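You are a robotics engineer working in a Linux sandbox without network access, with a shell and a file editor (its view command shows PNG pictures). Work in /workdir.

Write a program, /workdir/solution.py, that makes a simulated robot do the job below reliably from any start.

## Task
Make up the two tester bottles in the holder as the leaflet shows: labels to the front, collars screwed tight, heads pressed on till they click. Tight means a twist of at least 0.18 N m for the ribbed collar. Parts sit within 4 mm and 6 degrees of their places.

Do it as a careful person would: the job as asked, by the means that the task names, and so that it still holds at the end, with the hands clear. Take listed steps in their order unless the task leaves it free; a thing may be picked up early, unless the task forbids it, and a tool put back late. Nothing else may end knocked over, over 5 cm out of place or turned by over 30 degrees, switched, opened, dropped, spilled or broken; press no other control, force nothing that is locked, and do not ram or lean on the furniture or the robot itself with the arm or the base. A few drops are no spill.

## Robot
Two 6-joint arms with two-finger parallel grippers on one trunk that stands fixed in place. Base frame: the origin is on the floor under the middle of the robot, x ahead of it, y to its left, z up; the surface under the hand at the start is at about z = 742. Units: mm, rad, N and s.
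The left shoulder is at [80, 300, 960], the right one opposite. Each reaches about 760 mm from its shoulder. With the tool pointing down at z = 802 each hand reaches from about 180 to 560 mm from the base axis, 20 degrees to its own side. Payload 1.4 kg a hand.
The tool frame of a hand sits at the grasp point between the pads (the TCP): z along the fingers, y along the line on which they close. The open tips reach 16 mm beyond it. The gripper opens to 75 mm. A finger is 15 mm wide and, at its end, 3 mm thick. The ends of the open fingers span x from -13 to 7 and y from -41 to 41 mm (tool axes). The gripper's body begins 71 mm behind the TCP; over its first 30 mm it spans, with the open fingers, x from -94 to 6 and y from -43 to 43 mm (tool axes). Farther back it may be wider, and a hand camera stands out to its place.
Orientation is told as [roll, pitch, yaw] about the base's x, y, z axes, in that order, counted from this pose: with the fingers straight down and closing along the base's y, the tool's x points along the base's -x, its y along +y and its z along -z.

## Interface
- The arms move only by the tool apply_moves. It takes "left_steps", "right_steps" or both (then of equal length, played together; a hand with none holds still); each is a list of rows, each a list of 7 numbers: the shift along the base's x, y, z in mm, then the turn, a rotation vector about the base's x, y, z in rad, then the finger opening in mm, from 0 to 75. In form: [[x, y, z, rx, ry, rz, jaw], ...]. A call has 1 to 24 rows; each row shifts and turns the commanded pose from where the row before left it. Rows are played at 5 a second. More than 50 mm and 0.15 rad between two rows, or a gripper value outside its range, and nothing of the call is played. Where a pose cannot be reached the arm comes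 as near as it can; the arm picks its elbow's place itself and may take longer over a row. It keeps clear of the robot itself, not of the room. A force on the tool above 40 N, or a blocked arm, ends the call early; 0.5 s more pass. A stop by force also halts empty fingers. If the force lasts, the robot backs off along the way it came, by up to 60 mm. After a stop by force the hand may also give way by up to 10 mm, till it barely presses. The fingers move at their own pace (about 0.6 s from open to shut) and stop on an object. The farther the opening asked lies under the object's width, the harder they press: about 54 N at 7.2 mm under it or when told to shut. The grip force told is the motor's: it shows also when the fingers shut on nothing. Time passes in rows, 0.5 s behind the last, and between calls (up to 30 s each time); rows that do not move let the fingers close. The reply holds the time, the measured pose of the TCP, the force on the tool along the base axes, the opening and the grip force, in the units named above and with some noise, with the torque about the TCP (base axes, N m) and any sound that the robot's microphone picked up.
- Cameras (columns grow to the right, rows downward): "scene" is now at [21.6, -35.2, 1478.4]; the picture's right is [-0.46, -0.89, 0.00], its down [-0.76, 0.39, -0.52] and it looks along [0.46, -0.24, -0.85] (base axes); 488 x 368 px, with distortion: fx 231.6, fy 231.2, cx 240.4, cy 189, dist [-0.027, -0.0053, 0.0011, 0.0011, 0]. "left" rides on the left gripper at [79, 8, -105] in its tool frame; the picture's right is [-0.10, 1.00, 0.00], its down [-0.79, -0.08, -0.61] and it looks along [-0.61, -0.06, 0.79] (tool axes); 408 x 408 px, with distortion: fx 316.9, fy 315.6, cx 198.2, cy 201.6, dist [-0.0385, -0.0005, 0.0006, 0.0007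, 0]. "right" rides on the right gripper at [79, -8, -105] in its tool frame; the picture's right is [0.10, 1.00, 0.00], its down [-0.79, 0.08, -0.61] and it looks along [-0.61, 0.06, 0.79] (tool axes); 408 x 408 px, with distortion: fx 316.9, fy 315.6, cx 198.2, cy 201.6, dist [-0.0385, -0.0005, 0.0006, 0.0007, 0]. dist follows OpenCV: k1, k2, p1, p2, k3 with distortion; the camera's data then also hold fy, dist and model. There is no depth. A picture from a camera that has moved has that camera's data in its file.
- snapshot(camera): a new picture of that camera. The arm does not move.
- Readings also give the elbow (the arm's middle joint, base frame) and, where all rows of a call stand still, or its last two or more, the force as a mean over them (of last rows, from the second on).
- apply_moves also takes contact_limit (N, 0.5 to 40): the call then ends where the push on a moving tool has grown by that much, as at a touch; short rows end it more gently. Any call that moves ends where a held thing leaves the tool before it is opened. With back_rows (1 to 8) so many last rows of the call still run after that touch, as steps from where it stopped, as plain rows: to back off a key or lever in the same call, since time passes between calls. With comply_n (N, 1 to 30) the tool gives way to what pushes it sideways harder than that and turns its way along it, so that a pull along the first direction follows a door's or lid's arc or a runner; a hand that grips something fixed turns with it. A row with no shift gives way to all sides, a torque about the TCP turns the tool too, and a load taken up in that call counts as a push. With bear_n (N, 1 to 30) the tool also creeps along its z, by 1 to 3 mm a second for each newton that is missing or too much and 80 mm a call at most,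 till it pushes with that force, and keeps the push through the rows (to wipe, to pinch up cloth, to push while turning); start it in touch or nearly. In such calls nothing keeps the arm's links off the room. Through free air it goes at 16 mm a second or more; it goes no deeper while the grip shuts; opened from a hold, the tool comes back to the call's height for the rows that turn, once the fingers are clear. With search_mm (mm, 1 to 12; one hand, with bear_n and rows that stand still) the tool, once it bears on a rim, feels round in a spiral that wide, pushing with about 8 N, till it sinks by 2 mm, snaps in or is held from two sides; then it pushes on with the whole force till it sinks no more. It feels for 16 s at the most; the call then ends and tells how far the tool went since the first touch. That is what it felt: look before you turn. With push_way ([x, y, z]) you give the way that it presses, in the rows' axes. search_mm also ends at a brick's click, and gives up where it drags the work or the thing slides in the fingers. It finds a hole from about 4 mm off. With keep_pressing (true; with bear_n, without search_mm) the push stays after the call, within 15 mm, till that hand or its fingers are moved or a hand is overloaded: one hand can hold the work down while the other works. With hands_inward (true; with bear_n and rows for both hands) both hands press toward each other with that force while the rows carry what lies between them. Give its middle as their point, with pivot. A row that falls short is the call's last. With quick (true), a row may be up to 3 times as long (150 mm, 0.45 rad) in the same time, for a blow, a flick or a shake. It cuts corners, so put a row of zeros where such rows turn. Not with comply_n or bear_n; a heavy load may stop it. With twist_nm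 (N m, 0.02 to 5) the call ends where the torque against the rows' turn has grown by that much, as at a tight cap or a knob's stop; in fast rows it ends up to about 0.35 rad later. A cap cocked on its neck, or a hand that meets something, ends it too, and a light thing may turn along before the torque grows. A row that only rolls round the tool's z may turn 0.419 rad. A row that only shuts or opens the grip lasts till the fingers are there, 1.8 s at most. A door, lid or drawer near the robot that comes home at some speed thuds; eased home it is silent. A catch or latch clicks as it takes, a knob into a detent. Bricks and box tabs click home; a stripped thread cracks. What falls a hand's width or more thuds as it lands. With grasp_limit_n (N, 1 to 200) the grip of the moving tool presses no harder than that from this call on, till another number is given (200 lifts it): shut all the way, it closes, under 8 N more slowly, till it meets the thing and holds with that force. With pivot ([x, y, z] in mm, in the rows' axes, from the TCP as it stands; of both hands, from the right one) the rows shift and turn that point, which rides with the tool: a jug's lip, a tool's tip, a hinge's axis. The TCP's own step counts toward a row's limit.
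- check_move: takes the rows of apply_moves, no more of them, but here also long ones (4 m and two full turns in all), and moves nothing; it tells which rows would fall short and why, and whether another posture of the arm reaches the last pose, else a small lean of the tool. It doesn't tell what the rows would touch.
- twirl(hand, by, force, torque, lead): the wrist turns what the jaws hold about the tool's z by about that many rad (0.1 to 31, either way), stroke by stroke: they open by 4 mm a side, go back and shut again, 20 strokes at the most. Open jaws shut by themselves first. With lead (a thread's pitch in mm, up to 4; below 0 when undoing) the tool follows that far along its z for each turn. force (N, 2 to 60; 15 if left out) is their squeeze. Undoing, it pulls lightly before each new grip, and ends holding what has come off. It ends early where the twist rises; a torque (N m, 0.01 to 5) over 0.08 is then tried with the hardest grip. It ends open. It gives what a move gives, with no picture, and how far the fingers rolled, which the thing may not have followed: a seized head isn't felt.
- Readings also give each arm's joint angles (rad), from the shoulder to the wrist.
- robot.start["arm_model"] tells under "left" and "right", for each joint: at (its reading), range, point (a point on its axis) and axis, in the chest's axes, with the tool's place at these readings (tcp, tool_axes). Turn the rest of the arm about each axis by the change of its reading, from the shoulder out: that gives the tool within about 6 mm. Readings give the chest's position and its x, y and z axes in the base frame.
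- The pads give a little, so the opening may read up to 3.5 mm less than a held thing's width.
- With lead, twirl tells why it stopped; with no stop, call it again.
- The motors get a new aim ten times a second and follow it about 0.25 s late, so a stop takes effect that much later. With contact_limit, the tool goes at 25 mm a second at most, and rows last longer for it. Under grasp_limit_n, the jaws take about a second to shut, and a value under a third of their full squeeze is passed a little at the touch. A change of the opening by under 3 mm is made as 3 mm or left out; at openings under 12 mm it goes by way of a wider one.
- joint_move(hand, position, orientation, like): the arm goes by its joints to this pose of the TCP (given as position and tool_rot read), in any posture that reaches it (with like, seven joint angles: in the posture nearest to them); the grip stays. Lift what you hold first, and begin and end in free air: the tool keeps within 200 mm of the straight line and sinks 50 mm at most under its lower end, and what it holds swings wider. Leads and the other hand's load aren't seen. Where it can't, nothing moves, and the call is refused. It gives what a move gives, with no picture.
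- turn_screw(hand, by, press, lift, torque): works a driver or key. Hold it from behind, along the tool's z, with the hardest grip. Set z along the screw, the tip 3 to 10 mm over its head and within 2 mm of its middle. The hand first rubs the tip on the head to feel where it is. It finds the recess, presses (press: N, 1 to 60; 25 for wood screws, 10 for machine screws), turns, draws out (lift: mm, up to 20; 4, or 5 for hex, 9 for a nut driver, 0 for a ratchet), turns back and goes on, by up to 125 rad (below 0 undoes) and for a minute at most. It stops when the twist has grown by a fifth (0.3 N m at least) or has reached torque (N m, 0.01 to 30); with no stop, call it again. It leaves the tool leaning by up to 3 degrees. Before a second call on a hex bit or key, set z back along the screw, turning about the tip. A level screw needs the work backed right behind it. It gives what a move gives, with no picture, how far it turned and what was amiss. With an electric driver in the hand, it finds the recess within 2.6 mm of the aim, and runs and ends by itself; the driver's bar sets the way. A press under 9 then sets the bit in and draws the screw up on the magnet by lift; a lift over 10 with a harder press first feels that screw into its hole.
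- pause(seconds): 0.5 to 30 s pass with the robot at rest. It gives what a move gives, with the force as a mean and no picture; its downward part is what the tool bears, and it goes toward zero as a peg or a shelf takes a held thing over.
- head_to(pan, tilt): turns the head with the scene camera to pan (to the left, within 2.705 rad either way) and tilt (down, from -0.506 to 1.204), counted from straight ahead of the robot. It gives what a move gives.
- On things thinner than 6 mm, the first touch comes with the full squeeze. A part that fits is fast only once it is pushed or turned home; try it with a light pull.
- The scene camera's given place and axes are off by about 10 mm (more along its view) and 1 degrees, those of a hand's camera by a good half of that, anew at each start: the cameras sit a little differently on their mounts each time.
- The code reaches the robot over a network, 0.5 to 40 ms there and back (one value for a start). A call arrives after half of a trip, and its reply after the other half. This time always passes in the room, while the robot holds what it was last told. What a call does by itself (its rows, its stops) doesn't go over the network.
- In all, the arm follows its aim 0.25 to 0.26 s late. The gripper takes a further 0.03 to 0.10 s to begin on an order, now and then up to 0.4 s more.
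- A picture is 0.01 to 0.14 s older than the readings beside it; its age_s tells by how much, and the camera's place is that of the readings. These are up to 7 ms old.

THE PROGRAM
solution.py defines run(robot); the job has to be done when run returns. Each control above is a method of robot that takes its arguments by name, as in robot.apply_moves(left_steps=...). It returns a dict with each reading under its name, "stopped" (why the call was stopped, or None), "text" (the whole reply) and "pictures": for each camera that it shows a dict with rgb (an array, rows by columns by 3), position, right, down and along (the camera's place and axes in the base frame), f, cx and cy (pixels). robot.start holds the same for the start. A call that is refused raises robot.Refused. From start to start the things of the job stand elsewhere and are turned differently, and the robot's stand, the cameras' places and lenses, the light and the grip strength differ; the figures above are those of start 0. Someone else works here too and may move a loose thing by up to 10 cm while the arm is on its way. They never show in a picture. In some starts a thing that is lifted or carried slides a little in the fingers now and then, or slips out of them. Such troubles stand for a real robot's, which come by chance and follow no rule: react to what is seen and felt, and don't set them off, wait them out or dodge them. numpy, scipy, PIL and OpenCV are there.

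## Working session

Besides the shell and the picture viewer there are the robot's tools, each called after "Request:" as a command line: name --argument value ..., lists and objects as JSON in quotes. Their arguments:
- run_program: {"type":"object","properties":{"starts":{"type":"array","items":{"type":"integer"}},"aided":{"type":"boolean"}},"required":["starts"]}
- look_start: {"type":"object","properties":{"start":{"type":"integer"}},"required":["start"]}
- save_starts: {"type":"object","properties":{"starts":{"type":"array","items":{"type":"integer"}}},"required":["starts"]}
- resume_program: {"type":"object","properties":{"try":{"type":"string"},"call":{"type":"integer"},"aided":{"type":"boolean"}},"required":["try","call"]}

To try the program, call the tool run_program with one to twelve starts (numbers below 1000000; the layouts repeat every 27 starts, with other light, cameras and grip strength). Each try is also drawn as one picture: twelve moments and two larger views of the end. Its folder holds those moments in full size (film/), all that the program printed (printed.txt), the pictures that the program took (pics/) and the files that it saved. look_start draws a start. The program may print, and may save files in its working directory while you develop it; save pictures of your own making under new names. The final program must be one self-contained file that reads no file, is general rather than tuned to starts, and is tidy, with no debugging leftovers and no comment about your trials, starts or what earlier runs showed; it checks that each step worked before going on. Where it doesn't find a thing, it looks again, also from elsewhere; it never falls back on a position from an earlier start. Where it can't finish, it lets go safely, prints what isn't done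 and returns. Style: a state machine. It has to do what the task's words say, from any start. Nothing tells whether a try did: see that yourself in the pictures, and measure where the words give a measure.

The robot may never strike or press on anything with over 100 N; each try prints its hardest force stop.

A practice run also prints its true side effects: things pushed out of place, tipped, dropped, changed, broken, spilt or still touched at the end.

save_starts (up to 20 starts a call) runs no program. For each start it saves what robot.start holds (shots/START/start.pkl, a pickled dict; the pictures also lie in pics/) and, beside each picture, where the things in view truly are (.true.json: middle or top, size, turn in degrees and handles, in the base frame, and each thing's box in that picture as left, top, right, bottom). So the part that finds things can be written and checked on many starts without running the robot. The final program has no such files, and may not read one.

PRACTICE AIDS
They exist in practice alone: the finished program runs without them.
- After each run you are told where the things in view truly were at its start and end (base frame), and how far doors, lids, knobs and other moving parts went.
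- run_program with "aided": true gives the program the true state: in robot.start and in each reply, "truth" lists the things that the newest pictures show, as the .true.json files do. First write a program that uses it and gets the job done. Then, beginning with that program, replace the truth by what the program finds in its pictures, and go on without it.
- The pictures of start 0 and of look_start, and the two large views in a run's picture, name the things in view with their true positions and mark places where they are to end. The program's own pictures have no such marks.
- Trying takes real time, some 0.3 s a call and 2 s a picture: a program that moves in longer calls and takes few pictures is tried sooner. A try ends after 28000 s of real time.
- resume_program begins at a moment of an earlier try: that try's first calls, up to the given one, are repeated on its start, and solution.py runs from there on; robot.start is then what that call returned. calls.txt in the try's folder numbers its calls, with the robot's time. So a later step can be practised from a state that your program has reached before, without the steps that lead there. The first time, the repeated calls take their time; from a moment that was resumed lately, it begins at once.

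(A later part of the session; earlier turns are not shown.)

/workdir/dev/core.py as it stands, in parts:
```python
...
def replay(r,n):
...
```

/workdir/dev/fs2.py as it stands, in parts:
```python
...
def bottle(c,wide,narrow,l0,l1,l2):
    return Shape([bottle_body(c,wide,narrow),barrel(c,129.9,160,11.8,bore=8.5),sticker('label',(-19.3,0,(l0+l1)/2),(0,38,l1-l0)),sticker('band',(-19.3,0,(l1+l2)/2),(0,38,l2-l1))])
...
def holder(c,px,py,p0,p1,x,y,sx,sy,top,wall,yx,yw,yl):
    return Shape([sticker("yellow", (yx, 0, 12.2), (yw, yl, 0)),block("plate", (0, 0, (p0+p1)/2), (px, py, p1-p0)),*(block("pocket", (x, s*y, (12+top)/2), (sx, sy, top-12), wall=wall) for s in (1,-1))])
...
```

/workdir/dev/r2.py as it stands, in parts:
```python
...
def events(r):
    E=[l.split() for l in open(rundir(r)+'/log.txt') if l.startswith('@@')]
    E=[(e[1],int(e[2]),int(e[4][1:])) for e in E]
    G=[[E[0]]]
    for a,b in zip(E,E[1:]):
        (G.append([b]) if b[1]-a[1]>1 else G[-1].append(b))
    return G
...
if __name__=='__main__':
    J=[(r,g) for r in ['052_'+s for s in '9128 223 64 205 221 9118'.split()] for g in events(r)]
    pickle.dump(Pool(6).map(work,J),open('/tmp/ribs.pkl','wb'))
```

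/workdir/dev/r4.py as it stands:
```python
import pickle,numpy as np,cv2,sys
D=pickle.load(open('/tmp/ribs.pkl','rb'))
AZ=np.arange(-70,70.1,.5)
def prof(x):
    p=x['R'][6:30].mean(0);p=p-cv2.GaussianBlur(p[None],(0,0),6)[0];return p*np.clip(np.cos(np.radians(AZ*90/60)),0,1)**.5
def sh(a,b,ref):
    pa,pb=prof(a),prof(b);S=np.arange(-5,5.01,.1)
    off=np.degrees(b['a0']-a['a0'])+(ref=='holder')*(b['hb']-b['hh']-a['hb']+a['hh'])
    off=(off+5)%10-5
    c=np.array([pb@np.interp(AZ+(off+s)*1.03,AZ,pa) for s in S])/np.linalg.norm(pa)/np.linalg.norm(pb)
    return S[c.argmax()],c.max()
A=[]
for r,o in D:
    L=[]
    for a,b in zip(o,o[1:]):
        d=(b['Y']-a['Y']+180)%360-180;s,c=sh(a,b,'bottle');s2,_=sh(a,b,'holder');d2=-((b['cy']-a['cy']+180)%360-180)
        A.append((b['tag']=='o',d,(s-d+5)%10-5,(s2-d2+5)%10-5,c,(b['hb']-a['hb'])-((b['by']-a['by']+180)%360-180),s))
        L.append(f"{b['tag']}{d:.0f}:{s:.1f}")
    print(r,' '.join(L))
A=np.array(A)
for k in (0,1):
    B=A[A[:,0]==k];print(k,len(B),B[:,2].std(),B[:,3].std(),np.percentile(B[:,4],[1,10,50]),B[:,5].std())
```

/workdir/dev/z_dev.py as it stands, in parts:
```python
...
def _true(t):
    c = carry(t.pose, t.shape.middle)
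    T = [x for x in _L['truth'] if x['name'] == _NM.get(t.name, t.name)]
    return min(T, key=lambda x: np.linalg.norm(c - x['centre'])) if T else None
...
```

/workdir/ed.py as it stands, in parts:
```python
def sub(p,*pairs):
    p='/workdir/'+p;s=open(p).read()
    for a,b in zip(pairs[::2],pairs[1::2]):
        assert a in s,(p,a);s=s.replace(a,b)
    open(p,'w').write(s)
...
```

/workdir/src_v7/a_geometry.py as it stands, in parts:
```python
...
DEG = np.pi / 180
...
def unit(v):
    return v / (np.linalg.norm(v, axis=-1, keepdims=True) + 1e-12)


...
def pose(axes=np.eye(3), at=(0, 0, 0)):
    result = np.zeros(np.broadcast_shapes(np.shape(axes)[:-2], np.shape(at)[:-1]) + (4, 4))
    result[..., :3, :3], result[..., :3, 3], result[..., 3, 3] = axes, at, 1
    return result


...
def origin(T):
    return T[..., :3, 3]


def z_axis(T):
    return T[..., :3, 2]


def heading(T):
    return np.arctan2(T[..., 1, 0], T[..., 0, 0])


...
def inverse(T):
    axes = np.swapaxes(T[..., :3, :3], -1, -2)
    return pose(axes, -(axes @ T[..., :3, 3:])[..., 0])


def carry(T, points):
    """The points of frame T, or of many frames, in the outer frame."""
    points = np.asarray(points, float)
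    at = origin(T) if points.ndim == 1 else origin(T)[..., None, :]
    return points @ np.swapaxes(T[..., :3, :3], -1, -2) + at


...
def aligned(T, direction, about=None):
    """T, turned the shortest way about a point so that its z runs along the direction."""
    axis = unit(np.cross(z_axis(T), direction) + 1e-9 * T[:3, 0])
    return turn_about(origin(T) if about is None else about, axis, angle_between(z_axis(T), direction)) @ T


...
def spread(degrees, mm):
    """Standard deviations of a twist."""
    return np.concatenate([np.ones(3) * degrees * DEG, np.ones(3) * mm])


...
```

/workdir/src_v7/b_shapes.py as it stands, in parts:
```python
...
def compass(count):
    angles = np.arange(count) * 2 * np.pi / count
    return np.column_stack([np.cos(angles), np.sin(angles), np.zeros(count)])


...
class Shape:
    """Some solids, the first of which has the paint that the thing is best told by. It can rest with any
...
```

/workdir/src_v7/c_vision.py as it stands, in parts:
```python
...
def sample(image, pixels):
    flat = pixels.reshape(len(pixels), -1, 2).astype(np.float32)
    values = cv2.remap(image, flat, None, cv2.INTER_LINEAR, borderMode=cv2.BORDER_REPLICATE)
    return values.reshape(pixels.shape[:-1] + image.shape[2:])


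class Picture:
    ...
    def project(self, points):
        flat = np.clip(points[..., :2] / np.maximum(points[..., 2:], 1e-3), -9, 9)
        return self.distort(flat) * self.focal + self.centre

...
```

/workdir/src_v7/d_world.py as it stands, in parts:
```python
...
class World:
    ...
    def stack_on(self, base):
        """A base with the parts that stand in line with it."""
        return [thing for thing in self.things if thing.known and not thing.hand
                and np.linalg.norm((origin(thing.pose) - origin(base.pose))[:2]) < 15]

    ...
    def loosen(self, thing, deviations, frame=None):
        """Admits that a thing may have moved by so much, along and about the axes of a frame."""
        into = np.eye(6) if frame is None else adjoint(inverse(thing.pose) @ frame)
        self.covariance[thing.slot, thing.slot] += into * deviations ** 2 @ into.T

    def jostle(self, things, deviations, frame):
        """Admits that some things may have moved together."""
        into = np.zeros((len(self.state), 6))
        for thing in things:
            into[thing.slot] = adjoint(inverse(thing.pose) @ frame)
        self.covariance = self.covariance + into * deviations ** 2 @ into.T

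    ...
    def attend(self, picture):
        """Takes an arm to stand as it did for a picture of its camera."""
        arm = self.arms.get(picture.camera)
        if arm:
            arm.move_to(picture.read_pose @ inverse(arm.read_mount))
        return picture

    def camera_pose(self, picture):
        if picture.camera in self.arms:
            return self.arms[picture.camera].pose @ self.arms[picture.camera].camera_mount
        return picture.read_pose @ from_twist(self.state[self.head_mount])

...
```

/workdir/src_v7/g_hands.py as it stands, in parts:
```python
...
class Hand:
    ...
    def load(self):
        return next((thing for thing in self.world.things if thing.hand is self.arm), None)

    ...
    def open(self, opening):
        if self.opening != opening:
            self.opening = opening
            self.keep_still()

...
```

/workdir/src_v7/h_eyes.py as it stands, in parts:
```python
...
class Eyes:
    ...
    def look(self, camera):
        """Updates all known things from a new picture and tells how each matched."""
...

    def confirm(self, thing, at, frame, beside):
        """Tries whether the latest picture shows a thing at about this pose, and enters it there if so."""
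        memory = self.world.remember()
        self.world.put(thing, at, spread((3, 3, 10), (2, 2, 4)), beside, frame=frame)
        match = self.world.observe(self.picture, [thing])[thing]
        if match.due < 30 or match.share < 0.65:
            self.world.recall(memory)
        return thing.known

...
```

```bash
cd /workdir && cat > dev/r5.py <<'E'
import pickle,numpy as np,cv2,sys,glob
exec(open('dev/r4.py').read().split('A=[]')[0])
np.set_printoptions(suppress=True,precision=1,linewidth=200)
def tr(r,n):
    return pickle.load(open(f"runs/052_start{r[4:]}/st/p{n:03d}.pkl",'rb'))[2]
k=0
for gi,(r,o) in enumerate(D):
    col=('green','pink')[gi%2]
    def st(x):
        T=tr(r,x['n']);b=[t for t in T if t['name']==col+' bottle'][0]
        out=[b]+[min([t for t in T if nm in t['name'] and 'head' not in t['name'] and 'board' not in t['name']],key=lambda t:np.linalg.norm(np.subtract(t['centre'],b['centre'])[:2])) for nm in ('ring','pump','collar')]
        return np.array([[*t['centre'],t.get('yaw',0),t.get('tilt',0)] for t in out],float)
    for a,b in zip(o,o[1:]):
        d=(b['Y']-a['Y']+180)%360-180
        if b['tag']=='o':
            k+=1
            if d<-3 or k%8==0:
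                print(r,b['n'],f"d{d:.0f} bot{sh(a,b,'bottle')[0]:.1f} hol{sh(a,b,'holder')[0]:.1f} c{sh(a,b,'holder')[1]:.2f} dhb{b['hb']-a['hb']:.1f}",*(st(b)-st(a)))
print(tr(r,b['n'])[:2])
E
python3 dev/r5.py
```

```text
052_9128 178 d0 bot-0.3 hol-0.0 c0.78 dhb-0.3 [ 0. -1. -1.  0. -1.] [ 0. -1. -1.  0. -1.] [ 0. -1. -1.  0. -1.] [ 0. -2. -1.  0. -1.]
052_9128 229 d0 bot-0.3 hol-0.2 c0.93 dhb-0.1 [ 0. -1. -1.  0.  0.] [ 0. -1. -1.  0.  0.] [ 1.  0. -1.  0.  0.] [ 1. -1. -1.  0.  0.]
052_9128 253 d0 bot-0.7 hol0.4 c0.95 dhb-1.0 [ 0.  0. -1.  0.  0.] [ 0.  0. -1.  0.  0.] [0. 0. 0. 0. 0.] [0. 0. 0. 0. 0.]
052_223 165 d0 bot-0.7 hol1.1 c0.56 dhb-1.7 [0. 0. 0. 0. 0.] [0. 1. 0. 0. 0.] [1. 1. 0. 0. 0.] [0. 0. 0. 0. 0.]
052_223 177 d-18 bot2.3 hol-0.5 c0.84 dhb2.8 [ 0.  1. -1.  3. -1.] [ 0.  2. -1.  0. -1.] [ 1.  1.  0. 12. -1.] [ 1.  2. -1. 21. -1.]
052_223 189 d0 bot0.2 hol-0.3 c0.68 dhb0.5 [0. 0. 0. 0. 0.] [-1. -1.  0.  0.  0.] [ 0. -1.  0.  0.  0.] [0. 0. 0. 0. 0.]
052_223 192 d-27 bot0.9 hol1.0 c0.84 dhb-0.1 [0. 0. 0. 2. 0.] [1. 1. 0. 2. 0.] [ 0.  0.  0. 15.  0.] [ 0.  0.  0. 29.  0.]
052_223 240 d0 bot0.3 hol-0.7 c0.55 dhb1.1 [0. 0. 0. 1. 0.] [1. 0. 0. 1. 0.] [0. 0. 0. 0. 0.] [1. 0. 0. 1. 0.]
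052_223 264 d0 bot-0.7 hol-0.3 c0.80 dhb-0.3 [0. 0. 0. 0. 0.] [1. 0. 0. 0. 0.] [0. 0. 0. 0. 0.] [0. 0. 0. 0. 0.]
052_64 187 d0 bot-0.5 hol-0.4 c0.92 dhb-0.0 [0. 0. 0. 0. 0.] [0. 0. 0. 0. 0.] [0. 0. 0. 0. 0.] [0. 0. 0. 0. 0.]
052_64 238 d0 bot-0.0 hol-0.0 c0.93 dhb-0.0 [0. 0. 0. 0. 0.] [0. 0. 0. 0. 0.] [ 0. -1.  0.  0.  0.] [0. 0. 0. 0. 0.]
052_64 262 d0 bot0.2 hol0.2 c0.92 dhb0.0 [ 1.  0. -1.  0.  0.] [ 0. -1. -1.  0.  0.] [ 0.  0. -1.  0.  0.] [ 1. -1. -1.  0.  0.]
052_205 164 d0 bot-0.2 hol-0.2 c0.81 dhb0.1 [ 0.  0. -1.  0.  0.] [ 0.  0. -1.  0.  0.] [ 0. -1.  0.  0.  0.] [ 0. -1. -1.  0.  0.]
052_205 188 d0 bot0.1 hol0.1 c0.92 dhb0.0 [ 0.  0. -1.  0.  0.] [ 0. -1. -1.  0.  0.] [0. 0. 0. 0. 0.] [ 0. -1.  0.  0.  0.]
052_205 191 d-31 bot-0.3 hol-1.8 c0.69 dhb1.5 [ 0. -1. -2.  2. -1.] [-1. -1. -2. 21. -1.] [-1. -2. -2. 11. -1.] [-1. -2. -2. 33. -1.]
052_205 241 d-1 bot2.2 hol0.4 c0.92 dhb1.9 [ 0.  0.  0. -1.  0.] [ 0. -1.  0.  0.  0.] [ 0. -1.  0.  0.  0.] [ 0. -1.  0.  0.  0.]
052_205 265 d-1 bot0.2 hol0.1 c0.87 dhb0.1 [0. 0. 0. 0. 0.] [2. 0. 0. 1. 0.] [1. 1. 0. 0. 0.] [1. 0. 0. 1. 0.]
052_221 170 d0 bot-0.1 hol-0.5 c0.70 dhb0.3 [0. 1. 0. 0. 0.] [1. 0. 0. 0. 0.] [0. 0. 0. 0. 0.] [0. 1. 0. 0. 0.]
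052_221 219 d0 bot-0.9 hol-0.5 c0.91 dhb-0.4 [ 1.  0.  0.  0. -1.] [ 2.  0.  0.  0. -1.] [ 1.  0.  0.  0. -1.] [ 2.  0.  0.  0. -1.]
052_221 243 d0 bot0.1 hol-0.0 c0.85 dhb0.0 [0. 0. 0. 0. 0.] [ 0.  0.  0. -1.  0.] [0. 0. 0. 0. 0.] [0. 0. 0. 0. 0.]
052_9118 169 d-14 bot-4.0 hol-2.6 c0.87 dhb-1.4 [-1. -1.  0. -1. -1.] [-1. -2.  0. -4. -1.] [-1. -1.  0.  7. -1.] [-1. -2.  0. 13. -1.]
052_9118 178 d-5 bot2.5 hol1.2 c0.81 dhb1.4 [ 0. -2.  0.  3. -1.] [ 2. -2.  0.  3. -1.] [ 0. -1.  0.  4. -1.] [ 1. -3.  0.  8. -1.]
052_9118 190 d-12 bot-0.6 hol-3.0 c0.62 dhb2.5 [ 0. -1. -2.  2.  0.] [-1. -1. -2.  0.  0.] [-1. -2. -2.  5.  0.] [-1. -1. -2. 14.  0.]
052_9118 202 d0 bot-1.0 hol-0.8 c0.75 dhb-0.2 [ 0. -1.  0.  0.  0.] [ 1. -1.  0.  0.  0.] [ 0. -1.  0. -1.  0.] [ 0. -1.  0.  0.  0.]
052_9118 244 d-27 bot4.4 hol2.3 c0.78 dhb2.0 [-1. -1.  0.  2. -1.] [ 0. -4.  0.  5. -1.] [ 0. -3.  0. 24. -1.] [-1. -2.  0. 29. -1.]
052_9118 256 d-33 bot-1.1 hol5.0 c0.82 dhb3.6 [ 0. -1. -1.  3. -1.] [ 0. -3. -1.  5. -1.] [ 1. -1. -1. 14. -1.] [ 1. -2. -1. 36. -1.]
052_9118 259 d0 bot0.5 hol0.4 c0.63 dhb0.1 [ 0.  0.  0.  1. -1.] [ 2. -2.  0.  0. -1.] [ 1. -1.  0.  0. -1.] [ 1. -1.  0.  1. -1.]
052_9118 283 d0 bot-0.1 hol-0.3 c0.89 dhb0.2 [ 0. -1.  0.  0.  0.] [ 0. -1.  0.  0.  0.] [ 0. -1.  0.  1.  0.] [ 0. -1.  0.  0.  0.]
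[{'name': 'green bottle', 'centre': [517.0, 68.0, 838.0], 'size': [56.0, 38.0, 160.0], 'yaw': -84.0, 'tilt': 0, 'foot_top_z': [758.0, 918.0]}, {'name': 'green neck ring', 'centre': [518.0, 68.0, 892.0], 'size': [37.0, 35.0, 12.0], 'yaw': -34.0, 'tilt': 0, 'foot_top_z': [886.0, 898.0]}]
```

```bash
cd /workdir && cat dev/ys8.py; ls runs | cut -c1-3 | uniq -c | tr '\n' ' '
```

```text
import glob,re,sys,numpy as np,collections,pickle
C=collections.Counter(); D=collections.Counter(); ev=[]
for d in sorted(glob.glob('/workdir/runs/0*_start*')):
    r=d.split('/')[-1].replace('_start','_')
    if r[:3] not in sys.argv[1:]: continue
    P=sorted(glob.glob(d+'/st/p*.pkl')); T=pickle.load(open(P[-1],'rb'))[2]+pickle.load(open(P[-2],'rb'))[2]
    ys=[];step=None
    for l in open(d+'/log.txt'):
        if l.startswith('=='):
            if ys:
                y=np.unwrap(ys,period=360); C[int(y[-1]-y.max())]+=1
                b=next(x for x in T if x['name']==('green bottle','pink bottle')[step%2])
                c=min((x for x in T if x['name']=='ribbed collar'),key=lambda x:np.linalg.norm(np.array(x['centre'])-b['centre']))
                e=int((b['yaw']-c['yaw']-y[-1]+180)%360-180); D[e]+=1
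                if y[-1]-y.max()<-2 or e<-1: ev.append((r,step,(y[-14:]-y.max()).astype(int).tolist(),e))
            ys=[]; step=int(re.search(r'step(\d+)',l)[1])
        m=re.search(r' Y(\d+)$',l)
        if m: ys.append(int(m[1]))
print('final-max',sorted(C.items())); print('end-final',sorted(D.items())); [print(e) for e in ev]
      1 002       1 004       4 005       1 006       3 007       1 008       1 009       1 010       1 011       1 012       1 013       1 014       1 015       1 016       1 017       1 018       1 019       1 020       1 021       1 022       1 023       4 024      12 025       1 026      12 027       1 028      12 029       1 030       1 031      12 032       8 033      12 034      12 035      10 036      10 037      12 038      12 039      12 040       1 041      12 042       1 043      12 044       1 045      12 046       1 047       1 048       1 049       1 050       1 051       6 052 
```

```bash
cd /workdir && python3 dev/ys8.py 031 033 034 037 038 039 041 043 2>&1 | tail -30
```

```text
final-max [(-14, 1), (-13, 1), (-12, 1), (-6, 1), (-5, 4), (-4, 1), (-3, 3), (-1, 13), (0, 39)]
end-final [(-1, 12), (0, 44), (1, 8)]
('034_32', 6, [-4, -4, -4, -4, -4, -4, -3, -3, -3, -3, -3, -3, -3, -3], 0)
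('037_77', 6, [-4, -4, -10, -5, -5, -5, -5, -4, -4, -4, -4, -4, -3, -3], 0)
('037_78', 7, [-7, -7, -13, -11, -11, -11, -17, -16, -16, -16, -16, -13, -13, -13], 0)
('038_56', 7, [-1, -1, -1, 0, 0, 0, 0, 0, 0, 0, -5, -6, -6, -6], 0)
('038_84', 6, [-3, -3, -3, -3, -2, -2, -2, 0, 0, 0, -4, -5, -4, -4], -1)
('038_85', 6, [-2, -2, -10, -6, -6, -6, -7, -6, -6, -6, -6, -5, -5, -5], 0)
('038_85', 7, [-7, -7, -9, -9, -10, -10, -19, -16, -17, -17, -16, -15, -14, -14], 0)
('038_93', 7, [-10, -10, -10, -7, -7, -7, -7, -6, -6, -6, -6, -5, -5, -5], 0)
('039_100', 7, [-16, -16, -16, -14, -14, -14, -13, -14, -13, -13, -13, -12, -12, -12], 0)
('039_103', 6, [-6, -6, -6, -6, -6, -6, -6, -6, -6, -6, -6, -5, -5, -5], -1)
('039_94', 7, [-6, -6, -7, -2, -2, -2, -6, -4, -4, -4, -8, -6, -5, -5], -1)
('039_95', 6, [-4, -4, -4, -3, -3, -3, -3, -1, -2, -2, -3, -3, -3, -3], -1)
```

```bash
cd /workdir && python3 dev/ys8.py 024 025 027 029 032 035 036 2>&1 | tail -30
```

```text
final-max [(-46, 1), (-33, 1), (-23, 1), (-17, 1), (-14, 1), (-13, 2), (-12, 1), (-10, 1), (-8, 2), (-7, 1), (-6, 2), (-5, 4), (-4, 3), (-3, 4), (-2, 3), (-1, 24), (0, 75)]
end-final [(-29, 1), (-8, 1), (-1, 22), (0, 90), (1, 10), (2, 1), (4, 1), (57, 1)]
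('025_10', 7, [-189, -189, -79, -79, -79, -79, 0, 0, 0, 0, 0, -1, -1, -33], 57)
('025_15', 6, [-6, -6, -6, -4, -5, -5, -5, -5, -5, -5, -5, -4, -4, -4], -1)
('025_15', 7, [-6, -6, -31, -8, -7, -7, -7, -6, -6, -6, -6, -4, -4, -4], 0)
('025_16', 6, [-9, -9, -10, -3, -3, -3, -3, -3, -3, -3, -3, -3, -3, -3], 0)
('025_16', 7, [-85, -85, -85, -1, 0, 0, -6, -6, -6, -6, -7, -5, -5, -5], 1)
('025_17', 6, [-81, -81, -81, 0, 0, 0, -6, -6, -6, -6, -6, -5, -6, -6], 0)
('025_18', 6, [-23, -23, -23, -7, -7, -7, -7, -5, -5, -5, -5, -4, -4, -4], 0)
('025_18', 7, [-5, -5, -5, -5, -5, -5, -3, -4, -4, -3, -2, -3, -3, -3], 4)
('025_23', 7, [-9, -9, -23, -9, -9, -9, -9, -7, -7, -7, -7, -5, -5, -5], 0)
('025_9', 6, [-7, -7, -18, -7, -8, -8, -8, -6, -5, -5, -5, -5, -5, -5], 0)
('027_21', 7, [-48, -48, -48, -25, -25, -25, -25, -25, -24, -24, -24, -23, -23, -23], 0)
('029_0', 6, [-84, -84, -84, -1, -1, -1, -1, 0, 0, 0, -10, -7, -7, -7], 0)
('029_0', 7, [-7, -7, -6, -2, -5, -5, -5, -3, -3, -3, -3, 0, 0, 0], -8)
('029_26', 6, [-6, -6, -6, 0, -1, -1, -5, -5, -5, -5, -5, -5, -5, -5], 0)
('029_26', 7, [-31, -31, -30, -11, -11, -11, -14, -13, -13, -13, -22, -17, -17, -17], 0)
('029_6', 7, [-41, -41, -41, -8, -9, -9, -9, -5, -5, -5, -5, -3, -3, -3], 0)
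('032_49', 6, [-14, -15, -14, -14, -14, -14, -14, -14, -14, -14, -14, -14, -14, -14], -1)
('032_52', 7, [-1, -1, 0, 0, -1, -1, -1, -10, -10, -10, -10, -10, -10, -10], 0)
('035_35', 6, [-5, -5, -5, -4, -4, -4, -10, -8, -9, -9, -9, -8, -8, -8], 0)
('035_50', 6, [-6, -6, -13, -13, -13, -13, -13, -13, -13, -13, -13, -13, -13, -13], 0)
('035_59', 7, [-10, -10, -10, -8, -8, -8, -8, -6, -6, -6, -6, -6, -6, -6], 0)
('035_60', 7, [-8, -8, -12, -11, -11, -11, -17, -15, -15, -15, -15, -12, -12, -12], -1)
('035_61', 6, [-1, -1, -4, -4, -5, -5, -10, -9, -9, -9, -9, -8, -8, -8], 0)
('036_64', 6, [-6, -6, -7, -6, -6, -6, -6, -4, -4, -4, -4, -2, -3, -3], -29)
('036_64', 7, [-295, -186, -186, -186, -186, -76, -77, -77, -77, 0, -1, -1, -25, -46], 0)
('036_69', 6, [-7, -7, -7, -6, -7, -7, -7, -6, -6, -6, -13, -12, -13, -13], 0)
```

```bash
cd /workdir && cat > dev/r6.py <<'E'
import glob,pickle,sys,numpy as np
for r,col in (('036_start64','green'),('029_start0','pink')):
    last=None;o=[]
    for f in sorted(glob.glob(f'runs/{r}/st/p*.pkl')):
        T=pickle.load(open(f,'rb'))[2]
        b=[x for x in T if x['name']==col+' bottle'];C=[x for x in T if x['name']=='ribbed collar']
        if not b or not C: continue
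        b=b[0];c=min(C,key=lambda x:np.linalg.norm(np.array(x['centre'])-b['centre']))
        if np.linalg.norm(np.array(c['centre'])-b['centre'])>76.5: continue
        y=(b['yaw']-c['yaw'])%360;o.append(f"{f[-7:-4]}:{y:.0f}/{b['yaw']:.0f}")
    print(r,' '.join(o))
E
python3 dev/r6.py
```

```text
036_start64 179:263/-76 180:263/-76 181:263/-76 182:263/-76 183:263/-76 184:263/-76 185:263/-76 186:263/-76 187:263/-76 188:263/-76 189:263/-76 190:263/-76 191:263/-76 192:263/-76 193:263/-76 194:263/-76 195:263/-76 196:263/-76 197:263/-76 198:263/-76 199:263/-76 200:263/-76 202:263/-76 203:263/-76 204:263/-76 209:263/-76 210:263/-76 211:263/-76 212:263/-76 213:263/-76 214:263/-76 215:263/-76 216:263/-76 217:263/-76 218:263/-76 219:263/-76 220:263/-76 221:263/-76 222:263/-76 223:263/-76 224:263/-76 225:263/-76 226:263/-76 227:263/-76 228:263/-76 229:263/-76 230:263/-76 231:263/-76 232:263/-76 233:263/-76 234:263/-76 235:263/-76 236:263/-76 237:263/-76 238:263/-76 239:234/-73 240:234/-73 241:234/-73 242:234/-73 243:234/-73 244:234/-73 245:234/-73 246:234/-73 247:234/-73 248:234/-73 249:234/-73 250:234/-73
029_start0 224:300/-106 225:300/-106 226:292/-104 227:292/-104 228:292/-104 229:292/-104 230:292/-104 231:292/-104 232:292/-104 233:292/-104 234:292/-104 235:292/-104 236:292/-104 237:292/-104 238:292/-104 239:292/-104 240:292/-104 241:292/-104 242:292/-104
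```

```bash
cd /workdir && grep -n -B3 -A22 "  p238 " runs/036_start64/log.txt | cut -c1-220; echo; grep -n -B8 -A8 "  p225 " runs/029_start0/log.txt | cut -c1-220
```

```text
795-   c606 t968 l n10 d[ 99.3 -53.7  11.1] r[ 2.1 27.9 48.7] j48  -> [423.6 127.  955.7] F[-4.9  1.4 -2.3] M[-0.04, -0.02, -0.02] g48.0/0.0   Y340
796-  p237 l ho185:86 bobo30:78 pubo208:88 grbo164:90 pibo170:90 grri67:80 piri83:84 pu054:85 pu160:82 co095:92 co1124:87 seat[-0.5  0.1  6.4] ax[-0.5 -0.1] btilt0.4 T[ 1.1 -6.6  6.8] T[ 0.9 -6.7  6.5]
797-   c608 t969 l n5 d[  8.2   6.2 -44.4] r[0.1 0.  0.4] j48  -> [431.  134.4 912.1] F[ 1.5 -1.4  0.3] M[0.02, 0.04, 0.03] g48.0/0.0   Y340
798:  p238 l ho288:87 bobo11:75 pubo144:86 grbo177:88 pibo256:93 grri69:84 piri99:77 pu028:87 pu165:86 co075:94 co1136:87 seat[-0.4  0.1  6.4] ax[-0.6 -0.2] btilt0.4 T[ 1.1 -6.7  6.9] T[ 0.9 -6.8  6.6]
799-   c610 t972 l n3 d[0. 0. 0.] r[0. 0. 0.] j0 {'grasp_limit_n': 45} -> [431.  134.2 911.6] F[-0.2  0.3  0.4] M[-0.01, 0.02, -0.03] g30.8/42.2   Y340
800-   c611 t977 l n23 d[ 4.2  2.6 -0.6] r[  -2.8   -2.  -110.1] j0 {'twist_nm': 0.45} -> [435.3 136.3 911.6] F[ 5.1 -1.8  2.3] M[0.06, 0.09, 0.08] g30.8/41.6   Y88
801-   c612 t978 l n2 d[0. 0. 0.] r[0. 0. 0.] j48  -> [435.  135.9 911.4] F[-0.6  0.3  0.4] M[0.01, 0.01, -0.01] g48.0/0.1   Y88
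802-   c613 t982 l n16 d[-4.3 -3.6 -0.2] r[  2.8   2.2 109.6] j48  -> [431.5 133.4 910.9] F[-4.8  3.  -1.1] M[0.0, -0.02, -0.01] g48.0/0.0   Y88
803-   c614 t984 l n3 d[0. 0. 0.] r[0. 0. 0.] j0 {'grasp_limit_n': 45} -> [431.5 133.9 910.6] F[0.6 0.4 0.5] M[-0.01, 0.04, 0.02] g30.8/41.6   Y88
804-   c615 t989 l n23 d[ 4.   2.7 -1. ] r[  -3.    -2.2 -109.9] j0 {'twist_nm': 0.45} -> [434.9 134.9 910. ] F[-2.4  0.4  0.9] M[0.0, 0.04, 0.1] g30.8/41.9   Y198
805-   c616 t990 l n2 d[0. 0. 0.] r[0. 0. 0.] j48  -> [435.2 134.8 909.5] F[-2.8  0.   0.1] M[0.01, -0.03, 0.02] g48.0/0.0   Y198
806-   c617 t994 l n16 d[-4.1 -2.7  0.1] r[  3.    2.3 109.9] j48  -> [431.1 133.  909.2] F[-2.7  2.3 -1.6] M[-0.04, -0.02, 0.0] g48.0/0.0   Y198
807-   c618 t995 l n3 d[0. 0. 0.] r[0. 0. 0.] j0 {'grasp_limit_n': 45} -> [431.3 133.6 909.3] F[ 1.1  0.9 -0.2] M[-0.01, -0.04, 0.02] g30.8/42.6   Y198
808-   c619 t1001 l n23 d[ 4.1  2.8 -0.7] r[  -3.    -2.1 -109.8] j0 {'twist_nm': 0.45} -> [435.1 135.2 909. ] F[-2.8  1.   1.7] M[0.02, 0.07, 0.06] g30.8/42.3   Y307
809-   c620 t1002 l n2 d[0. 0. 0.] r[0. 0. 0.] j48  -> [435.1 135.1 909.4] F[-2.6  1.3 -0.5] M[0.0, 0.01, 0.02] g48.0/0.0   Y307
810-   c621 t1006 l n16 d[-4.1 -2.8  0.1] r[  3.    2.2 109.8] j48  -> [431.1 132.6 908.5] F[-4.3  1.7 -1.8] M[-0.03, 0.02, -0.06] g48.0/0.1   Y307
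811-   c622 t1007 l n3 d[0. 0. 0.] r[0. 0. 0.] j0 {'grasp_limit_n': 45} -> [431.3 132.8 908. ] F[0.2 0.3 0.6] M[0.01, 0.04, -0.01] g31.2/42.0   Y307
812-   c623 t1012 l n23 d[ 4.1  2.9 -0.8] r[  -3.    -2.2 -109.9] j0 {'twist_nm': 0.45} -> [435.2 135.7 907.8] F[-6.   1.   0.2] M[0.02, -0.01, 0.11] g31.2/41.9   Y57
813-   c624 t1014 l n2 d[0. 0. 0.] r[0. 0. 0.] j48  -> [435.  135.3 908.1] F[-0.2 -0.4 -0.3] M[-0.02, 0.01, -0.02] g48.0/0.1   Y57
814-   c625 t1018 l n16 d[-4.2 -2.9  0.2] r[  3.    2.2 109.9] j48  -> [430.6 132.7 907.3] F[-5.2  3.  -0.2] M[-0.02, -0.04, -0.03] g48.0/0.1   Y57
815-   c626 t1019 l n3 d[0. 0. 0.] r[0. 0. 0.] j0 {'grasp_limit_n': 45} -> [430.7 133.4 907.5] F[0.8 0.8 0.3] M[0.02, 0.01, 0.01] g31.2/42.9   Y57
816-   c627 t1024 l n23 d[ 4.3  2.9 -0.7] r[  -3.    -2.1 -109.9] j0 {'twist_nm': 0.45} -> [435.  136.1 907.3] F[-3.1  0.6 -0.2] M[0.0, 0.02, 0.05] g31.2/42.6   Y166
817-   c628 t1026 l n2 d[0. 0. 0.] r[0. 0. 0.] j48  -> [434.9 136.  906.5] F[-1.2  0.5 -1.5] M[0.02, 0.0, 0.01] g48.0/0.0   Y166
818-   c629 t1029 l n16 d[-4.1 -3.   0. ] r[  2.9   2.2 109.9] j48  -> [430.8 132.6 906.6] F[-4.7  3.6 -1.6] M[-0.04, -0.03, -0.05] g48.0/0.1   Y166
819-   c630 t1031 l n3 d[0. 0. 0.] r[0. 0. 0.] j0 {'grasp_limit_n': 45} -> [431.2 133.5 907.3] F[ 2.1 -0.9  2.9] M[-0.04, 0.04, -0.01] g30.8/41.5   Y166
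820-   c631 t1036 l n23 d[ 4.2  2.9 -0.8] r[  -3.    -2.2 -109.9] j0 {'twist_nm': 0.45} -> [434.8 136.  907. ] F[-2.3  0.1  0.9] M[0.01, 0.05, 0.04] g30.8/41.3   Y276

781-   c543 t779 r n2 d[0. 0. 0.] r[0. 0. 0.] j48  -> [ 385.7 -257.3  913.6] F[ 2.4 -1.4 -0.1] M[-0.01, -0.02, 0.05] g47.7/0.0   Y297
782-   c544 t780 r n2 d[-0.1 -0.5  0.3] r[0.3 0.4 3.8] j48  -> [ 384.9 -258.5  914.3] F[-2.6  0.6 -0.9] M[-0.04, -0.02, -0.01] g47.7/0.1   Y297
783-   c545 t782 r n3 d[0. 0. 0.] r[0. 0. 0.] j0 {'grasp_limit_n': 45} -> [ 384.9 -257.7  914.1] F[ 0.   0.9 -0.6] M[-0.03, 0.0, -0.04] g30.3/42.7   Y297
784-   c546 t784 r n24 d[-1.8  1.  -1.8] r[ -2.4   0.1 -44.5] j0 {'twist_nm': 0.38} -> [ 386.2 -256.3  914.1] F[ 0.1 -0.3  0.5] M[0.01, 0.11, 0.12] g30.3/43.1 stopped in row 5 (right hand): the torque grew by the amount 
785-   c547 t785 r n2 d[0. 0. 0.] r[0. 0. 0.] j48  -> [ 386.  -256.8  914. ] F[ 2.  -0.1  1.4] M[0.02, 0.0, 0.05] g48.5/0.1   Y300
786-   c548 t786 r n5 d[ -8.5 -12.2  42.5] r[ 0.1  0.  -0.3] j48  -> [ 377.2 -269.1  955.8] F[-0.4  0.8 -1. ] M[-0.02, -0.06, -0.01] g48.5/0.0   Y300
787-  p224 r ho208:72 bobo93:96 grbo130:69 pibo177:87 grri51:61 piri104:87 pu041:68 pu165:79 co058:96 co1115:76 seat[ 0.1 -0.1  0.4] ax[0. 0.] btilt0.3 T[ 3.9 -3.1 11.8] T[ 3.6 -3.4 11.4]
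788-== CHOOSE step7 collar call549 cpu105
789:  p225 s ho207:66 bobo108:90 pubo152:79 grbo47:76 pibo41:89 grri18:61 piri19:66 pu014:75 pu14:62 co027:80 co123:65 he019:95 he117:94 T[ 3.7 -3.7 10.8] T[ 3.6 -3.  11.2]
790-== PICK step8 head call550 cpu106
791-== RAKE step8 head call550 cpu109
792-   c551 t804 r n2 d[0. 0. 0.] r[0. 0. 0.] j0  -> [ 377.5 -268.8  956.8] F[-0.1  0.1  1.3] M[0.01, -0.01, -0.02] g0.0/41.4  
793-   c552 t809 r n24 d[-100.1 -187.7 -133.5] r[  19.8    9.9 -155.6] j0  -> [ 276.6 -454.9  822.5] F[-0.1  0.5 -0.1] M[-0.01, 0.08, 0.04] g0.0/41.6  
794-  p226 r pubo250:77 he096:90 he163:87 T[ 3.9 -3.8 10.8] T[ 3.7 -2.9 11.2]
795-   c554 t811 r n9 d[ 29.4  -9.3 -35.7] r[-0.3 -0.1  0.1] j0  -> [ 306.5 -465.1  787.3] F[-2.8  2.5  1. ] M[0.01, 0.01, 0.03] g0.0/41.8  
796-  p227 r pubo247:78 he0111:90 he131:91 T[ 3.9 -3.8 10.8] T[ 3.7 -2.9 11.2]
797-   c556 t814 r n7 d[29.5 -7.5 -0.4] r[-0.2 -0.   0.2] j0  -> [ 336.5 -473.3  785.9] F[ 2.4 -2.5 -1.5] M[0.07, 0.01, 0.06] g0.0/41.4  
```

```bash
cd /workdir && cat dev/ys15.py; python3 dev/ys15.py 2>&1 | tail -40 | cut -c1-260
```

```text
import re,glob,numpy as np,collections
def load(lo=32,hi=42):
  A=[]
  for d in sorted(glob.glob('/workdir/runs/0*_start*/log.txt')):
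    if not lo<=int(d.split('/')[-2][:3])<=hi: continue
    on=False
    for l in open(d):
        if l.startswith('=='):
            on='TIGHTEN' in l; prev=None; S=[]
            if on: A.append((d.split('/')[-2],l.split()[2],S))
            continue
        m=on and re.match(r"   c(\d+) t\d+ (\w) n(\d+) d\[(.*?)\] r\[(.*?)\] j(\d+) (.*?)-> \[(.*?)\] F\[(.*?)\] M\[(.*?)\] g(\S+)/(\S+) .* Y(\d+)",l)
        if not m: continue
        kind='s' if 'grasp' in m[7] else 't' if 'twist' in m[7] else 'o' if not np.any(np.array(m[4].split()+m[5].split(),float)) else 'm'
        y=int(m[13]);dy=0 if prev is None else (y-prev['y']+180)%360-180
        prev=dict(k=kind,y=y,dy=dy,th=(prev['th'] if prev else -720)+dy,g=float(m[11]),f=float(m[12]),stop='torque grew' in l,c=int(m[1]));S.append(prev)
  return [a for a in A if a[2] and a[2][-1]['th']>-100]
if __name__=='__main__':
  A=load();print(len(A))
  H=lambda v:sorted(collections.Counter(v).items())
  print('first stop',H(next(x['th'] for x in S if x['stop'])//3*3 for _,_,S in A if any(x['stop'] for x in S)))
  print('final',H(S[-1]['th']//3*3 for _,_,S in A))
  for k in 'som':
    print(k,'free',H(int(np.clip(x['dy'],-8,8)) for _,_,S in A for x in S if x['k']==k and -650<x['th']<-30))
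    print(k,'tight',H(int(np.clip(x['dy'],-8,8)) for _,_,S in A for x in S if x['k']==k and x['th']-x['dy']>0))
  for k in 'so':
    C=collections.defaultdict(list)
    for _,_,S in A:
        for x in S:
            if x['k']==k and x['th']-x['dy']>0: C[min((x['th']-x['dy'])//4*4,48)].append(x)
    print(k,'; '.join(f"{t}: {sum(x['dy']<-4 for x in v)}/{len(v)}" for t,v in sorted(C.items())))
    print('  after',H(x['th']//3*3 for v in C.values() for x in v if x['dy']<-4))
167
first stop [(9, 2), (12, 110), (15, 42), (18, 9), (21, 1), (24, 1), (27, 1), (33, 1)]
final [(-36, 1), (-9, 1), (9, 4), (12, 14), (15, 47), (18, 50), (21, 15), (24, 7), (27, 3), (30, 8), (33, 2), (36, 2), (39, 2), (42, 4), (45, 1), (48, 1), (51, 1), (54, 3), (57, 1)]
s free [(-1, 105), (0, 782), (1, 115), (2, 1)]
s tight [(-8, 116), (-7, 25), (-6, 34), (-5, 18), (-4, 20), (-3, 9), (-2, 7), (-1, 94), (0, 982), (1, 81), (3, 1)]
o free [(-8, 1), (-1, 137), (0, 762), (1, 101), (2, 2)]
o tight [(-8, 78), (-7, 7), (-6, 7), (-5, 1), (-4, 3), (-1, 173), (0, 1164), (1, 96)]
m free [(0, 1003)]
m tight [(0, 1407), (1, 3), (2, 1), (6, 1), (7, 1), (8, 4)]
s 0: 1/9; 4: 6/16; 8: 49/181; 12: 82/480; 16: 29/355; 20: 6/88; 24: 2/28; 28: 5/22; 32: 0/59; 36: 4/43; 40: 3/21; 44: 1/29; 48: 5/56
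  after [(-27, 1), (-21, 1), (-18, 2), (-15, 6), (-12, 2), (-9, 10), (-6, 8), (-3, 14), (0, 23), (3, 50), (6, 33), (9, 18), (12, 5), (15, 3), (18, 2), (21, 2), (24, 2), (27, 3), (30, 2), (33, 2), (42, 1), (45, 1), (48, 1), (57, 1)]
o 0: 0/1; 8: 28/189; 12: 42/518; 16: 15/424; 20: 4/107; 24: 1/35; 28: 1/31; 32: 1/64; 36: 0/42; 40: 0/21; 44: 1/35; 48: 0/62
  after [(-57, 1), (-30, 1), (-24, 1), (-21, 1), (-18, 5), (-15, 3), (-12, 11), (-9, 16), (-6, 8), (-3, 10), (0, 5), (3, 12), (6, 8), (9, 7), (12, 3), (24, 1)]
```

```bash
cd /workdir && sed -n 1,182p src/a_geometry.py | grep -n -A4 "^def compass\|^def heading\|^def aligned\|^def carry\|^def spread\|^import\|^from" | head -90; sed -n 186,194p src/b_shapes.py
```

```text
9:import collections
10:import contextlib
11:import functools
12:import itertools
13:from dataclasses import dataclass, replace
14:from enum import Enum, auto
15-
16:import cv2
17:import numpy as np
18:from scipy.sparse.csgraph import dijkstra
19:from scipy.spatial import ConvexHull
20:from scipy.spatial.transform import Rotation
21-
22-# ------------------------------------------------------------------------------------ geometry
23-
24-DEG = np.pi / 180
--
68:def heading(T):
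69-    return np.arctan2(T[..., 1, 0], T[..., 0, 0])
70-
71-
72-def tilt(T):
--
81:def carry(T, points):
82-    """The points of frame T, or of many frames, in the outer frame."""
83-    points = np.asarray(points, float)
84-    at = origin(T) if points.ndim == 1 else origin(T)[..., None, :]
85-    return points @ np.swapaxes(T[..., :3, :3], -1, -2) + at
--
105:def aligned(T, direction, about=None):
106-    """T, turned the shortest way about a point so that its z runs along the direction."""
107-    axis = unit(np.cross(z_axis(T), direction) + 1e-9 * T[:3, 0])
108-    return turn_about(origin(T) if about is None else about, axis, angle_between(z_axis(T), direction)) @ T
109-
--
117:def spread(degrees, mm):
118-    """Standard deviations of a twist."""
119-    return np.concatenate([np.ones(3) * degrees * DEG, np.ones(3) * mm])
120-
121-
              barrel("white", 116, FLANGE, 6.9, rims=()), barrel("white", FLANGE, 150, 11.6),
              barrel("white", 150, STEM_STEP, 5.9), barrel("white", STEM_STEP, 184.5, 4.3, rims=()),
              barrel("white", 184.5, STEM_TOP, 4.3, 3, rims=(False, True))],
             [beads(2 * Z, 110 * Z, 3), beads(118 * Z, 180 * Z, 7), [(0, 0, 149, 10)]], [(1, 0, 0.06), (1, 0, -0.2)])
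COLLAR = Shape([barrel("white", 0, 18, 16, bore=13, rims=(True, False)),
                barrel("white", 18, 20, 16, bore=6.3, rims=(False, True))],
               [beads(11 * out + 5 * Z, 11 * out + 15 * Z, 5) for out in compass(8)], [Z, X, -Z])
HEAD = Shape([barrel("black", 0, 11, 8.3, rims=(True, False)), barrel("black", 11, 21, 12, rims=(True, False)),
              barrel("black", 21, 22, 12, 11.2, rims=(False, True)),
```

```bash
cd /workdir && grep -n -A3 "^def compass" src/*.py; cat > /tmp/e.py <<'E'
from ed import sub
sub('src/h_eyes.py','''    def confirm(self''','''    def turning(self, collar, bottle, camera):
        """Looks how a bottle is turned in the holder, and how the light and shade of its collar's ribs run round it."""
        world, outward = self.world, compass(1800)
        world.jostle(world.stack_on(bottle), spread((0.5, 0.5, 3), (0.7, 0.7, 0)), bottle.pose)
        world.loosen(collar, spread(0, 0.2))
        self.look(camera)
        frame = pose(aligned(world.holder.pose, z_axis(bottle.pose))[:3, :3], origin(collar.pose))
        in_camera = inverse(world.camera_pose(self.picture)) @ frame
        side = carry(in_camera, RIB_RADIUS * outward[:, None] + np.outer(np.arange(3, 15, 0.5), Z))
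        tone = sample(self.picture.tone, self.picture.project(side))[..., 0].mean(1)
        facing = np.maximum(outward @ unit(origin(inverse(in_camera)) * (X + Y)) - 0.5, 0)
        return heading(inverse(frame) @ bottle.pose), (tone - gaussian_filter1d(tone, 12, mode="wrap")) * np.sqrt(facing)

    def confirm(self''')
sub('src/a_geometry.py','from scipy.sparse','from scipy.ndimage import gaussian_filter1d\nfrom scipy.sparse')
sub('src/b_shapes.py','COLLAR = Shape(','RIB_RADIUS = 16.4\nCOLLAR = Shape(')
E
PYTHONPATH=. python3 /tmp/e.py; cat > dev/r7.py <<'E'
exec(open('/workdir/dev/r2.py').read().split('AZ=')[0])
def work(a):
    r,g=a
    job,pic=replay(r,g[0][1]);w=job.world;step=job.step;out=[]
    for tag,n,Yv in g:
        if tag=='s': continue
        j2,pic=replay(r,n);_L['job']=job
        arm=w.arms[pic.camera];arm.gap=j2.world.arms[pic.camera].gap
        job.eyes.picture=pic;job.eyes.snapshot=lambda c:w.attend(pic)
        h,p=job.eyes.turning(step.part,step.base,pic.camera)
        a_,b_=_true(step.part),_true(step.base)
        out.append(dict(tag=tag,n=n,by=b_['yaw'],cy=a_['yaw'],h=h/DEG,p=p,off=origin(step.offset)))
    return r,out
if __name__=='__main__':
    J=[(r,g) for r in ['052_'+s for s in '9128 223 64 205 221 9118'.split()] for g in events(r)]
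    pickle.dump(Pool(2).map(work,J),open('/tmp/ribs2.pkl','wb'))
E
python3 dev/r7.py; cat > dev/r8.py <<'E'
import pickle,numpy as np
W=lambda x:(x+180)%360-180
A=[]
for r,o in pickle.load(open('/tmp/ribs2.pkl','rb')):
    L=[]
    for a,b in zip(o[::2],o[1::2]):
        S=np.arange(-25,26);s=S[np.argmax([np.roll(a['p'],k)@b['p'] for k in S])]/5
        dc,db=W(b['cy']-a['cy']),W(b['by']-a['by']);A.append((dc,db,s,b['h']-a['h']))
        L.append(f"{'*' if dc-db>3 else ''}{dc:.0f},{db:.0f}:{s:.1f},{b['h']-a['h']:.1f}")
    print(r,' '.join(L),o[-1]['off'].round(1))
A=np.array(A);P=A[:,0]-A[:,1]>3
print(A[~P].std(0),A[~P].mean(0))
for t in (.5,.7,.9,1.1,1.3,1.5): 
    q=np.hypot(A[:,2],A[:,3])<t;print(t,q[~P].mean(),q[P].sum(),P.sum())
E
python3 dev/r8.py
```

```text
src/b_shapes.py:70:def compass(count):
src/b_shapes.py-71-    angles = np.arange(count) * 2 * np.pi / count
src/b_shapes.py-72-    return np.column_stack([np.cos(angles), np.sin(angles), np.zeros(count)])
src/b_shapes.py-73-
052_9128 0,0:0.0,0.2 1,1:0.2,0.2 0,0:0.2,-0.3 1,0:0.0,-0.4 0,0:0.2,-0.4 0,0:0.2,-0.1 1,0:0.2,0.1 0,0:0.0,-0.4 1,0:0.6,0.1 0,0:0.2,-0.1 0,0:0.0,-0.3 1,0:-0.2,0.3 0,0:0.0,0.3 0,0:0.0,0.1 [-0.3 -0.4  0.1]
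052_9128 0,0:-1.0,-0.2 0,0:0.0,-0.5 0,0:-0.2,-0.7 0,0:0.0,-0.9 0,0:0.6,-0.2 0,0:0.2,-0.4 0,0:-0.2,-0.4 0,0:-0.4,0.8 0,0:-0.4,-0.2 0,0:-0.4,-1.1 0,0:0.0,0.1 0,0:0.2,-0.4 0,0:0.0,0.1 0,0:0.4,-0.8 [-0.3  0.7  0.4]
052_223 0,0:-0.6,-0.1 0,0:-0.2,-0.3 0,0:-0.8,0.1 0,0:-1.2,-2.0 0,0:0.0,-0.2 0,1:0.2,0.2 0,0:-0.6,0.2 *21,3:0.6,3.1 0,0:0.0,-0.3 0,0:-1.4,-0.3 0,0:-0.2,0.3 0,0:-0.4,-1.5 *29,2:-1.0,0.4 0,0:0.6,-0.5 [-0.5  1.  -0.7]
052_223 0,-1:-0.8,0.0 1,1:0.6,1.6 0,1:0.8,1.2 0,0:-0.2,-0.7 0,1:0.4,1.0 1,1:0.4,1.0 1,1:0.4,2.0 1,0:0.2,-0.1 0,0:0.0,1.2 0,0:0.8,-0.2 0,0:0.2,-0.6 0,0:0.0,-0.7 -1,-1:-0.6,-0.5 0,0:0.4,-0.3 [ 0.1  1.3 -0.5]
052_64 0,0:0.2,-0.2 0,0:0.2,-0.0 0,0:0.0,-0.1 0,0:0.2,-0.1 0,0:-0.4,-0.2 0,0:0.0,-0.2 -1,-1:-0.8,-0.8 0,0:0.2,-0.0 0,0:-0.4,-0.2 0,0:-0.4,-0.1 0,0:-0.2,-0.1 0,0:-0.2,-0.1 0,0:-0.2,-0.1 0,0:0.2,-0.0 [ 0.5  0.3 -0.3]
052_64 0,0:-0.2,-0.1 0,0:0.0,0.0 0,0:0.0,-0.1 0,0:0.0,-0.0 0,0:0.0,0.1 0,0:-0.8,0.0 0,0:-0.4,-0.1 0,0:0.0,-0.0 0,0:-0.4,0.0 0,0:-0.2,-0.1 0,0:-0.2,0.0 0,0:-0.2,0.0 0,0:-0.2,0.1 0,0:-0.2,-0.1 [ 1.5  0.7 -0.8]
052_205 0,0:0.2,0.0 0,0:0.4,0.2 0,0:0.0,0.2 0,0:0.2,0.1 0,0:0.6,-0.0 0,0:0.2,-0.0 0,0:0.2,0.4 0,-1:0.2,-0.2 0,1:-1.0,0.0 0,1:0.2,0.2 0,0:0.4,0.3 0,0:0.0,0.0 *33,2:1.4,1.5 0,0:0.2,-0.0 [-0.7  0.2  0.1]
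052_205 0,0:0.0,0.0 0,0:-0.2,2.0 0,1:0.2,-0.0 0,0:0.2,-1.3 2,2:1.8,2.7 0,-1:-0.4,2.0 0,0:-0.2,-0.3 0,0:0.2,-0.5 0,0:0.2,0.1 0,0:0.4,-1.0 0,0:0.0,2.0 1,0:0.0,-0.0 0,0:-0.4,-0.1 1,0:-0.2,0.1 [ 0.2 -0.1  0.2]
052_221 0,0:0.0,0.1 0,0:0.0,-0.7 0,0:0.4,0.2 0,0:0.2,0.2 1,1:1.2,0.7 1,0:0.8,0.6 0,0:0.2,-0.5 0,0:0.4,-6.3 0,0:-0.4,0.2 1,0:-0.2,-0.4 0,0:-0.2,-0.2 0,-1:-0.6,-0.1 0,0:-0.2,0.1 0,0:-0.8,-0.6 [ 0.4 -0.7  0.2]
052_221 0,0:0.0,0.0 0,0:0.2,-0.3 0,0:0.4,-0.8 0,0:0.0,-0.0 0,0:0.0,-0.1 0,0:0.0,-0.3 0,0:-0.4,0.2 1,0:-0.4,-0.8 1,0:0.0,0.2 0,0:0.0,-0.1 0,0:0.0,-0.5 0,0:-0.6,-0.3 0,0:0.8,0.1 0,1:0.8,-0.1 [0.2 0.5 0.2]
052_9118 *13,-1:4.2,-1.1 0,-1:0.6,0.0 0,0:0.0,-0.2 *8,3:-1.0,1.4 0,0:-0.4,-0.2 0,0:0.2,0.2 0,0:0.2,-0.1 *14,2:3.0,2.5 0,0:-1.0,0.1 0,0:0.4,-0.0 0,0:0.0,-0.0 0,0:1.0,0.1 0,0:0.2,0.5 0,0:0.2,0.4 [-1.   0.2  0. ]
052_9118 *29,2:-2.4,2.2 0,-1:1.2,-0.7 0,0:0.2,-0.0 0,0:-0.6,-0.1 *36,3:-5.0,3.7 1,1:-0.8,0.1 0,0:-0.2,-0.3 0,0:1.8,0.3 0,0:-0.2,0.1 0,0:-0.8,-1.2 0,0:-0.8,-0.4 0,0:-0.8,-0.6 0,0:0.2,0.0 0,0:0.2,0.3 [-0.1  0.  -0.2]
[0.36395183 0.39285613 0.47932081 0.77097916] [ 0.10625     0.04375    -0.00125    -0.07296574]
0.5 0.6125 0 8
0.7 0.7125 0 8
0.9 0.79375 0 8
1.1 0.875 1 8
1.3 0.9 1 8
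1.5 0.9375 1 8
```

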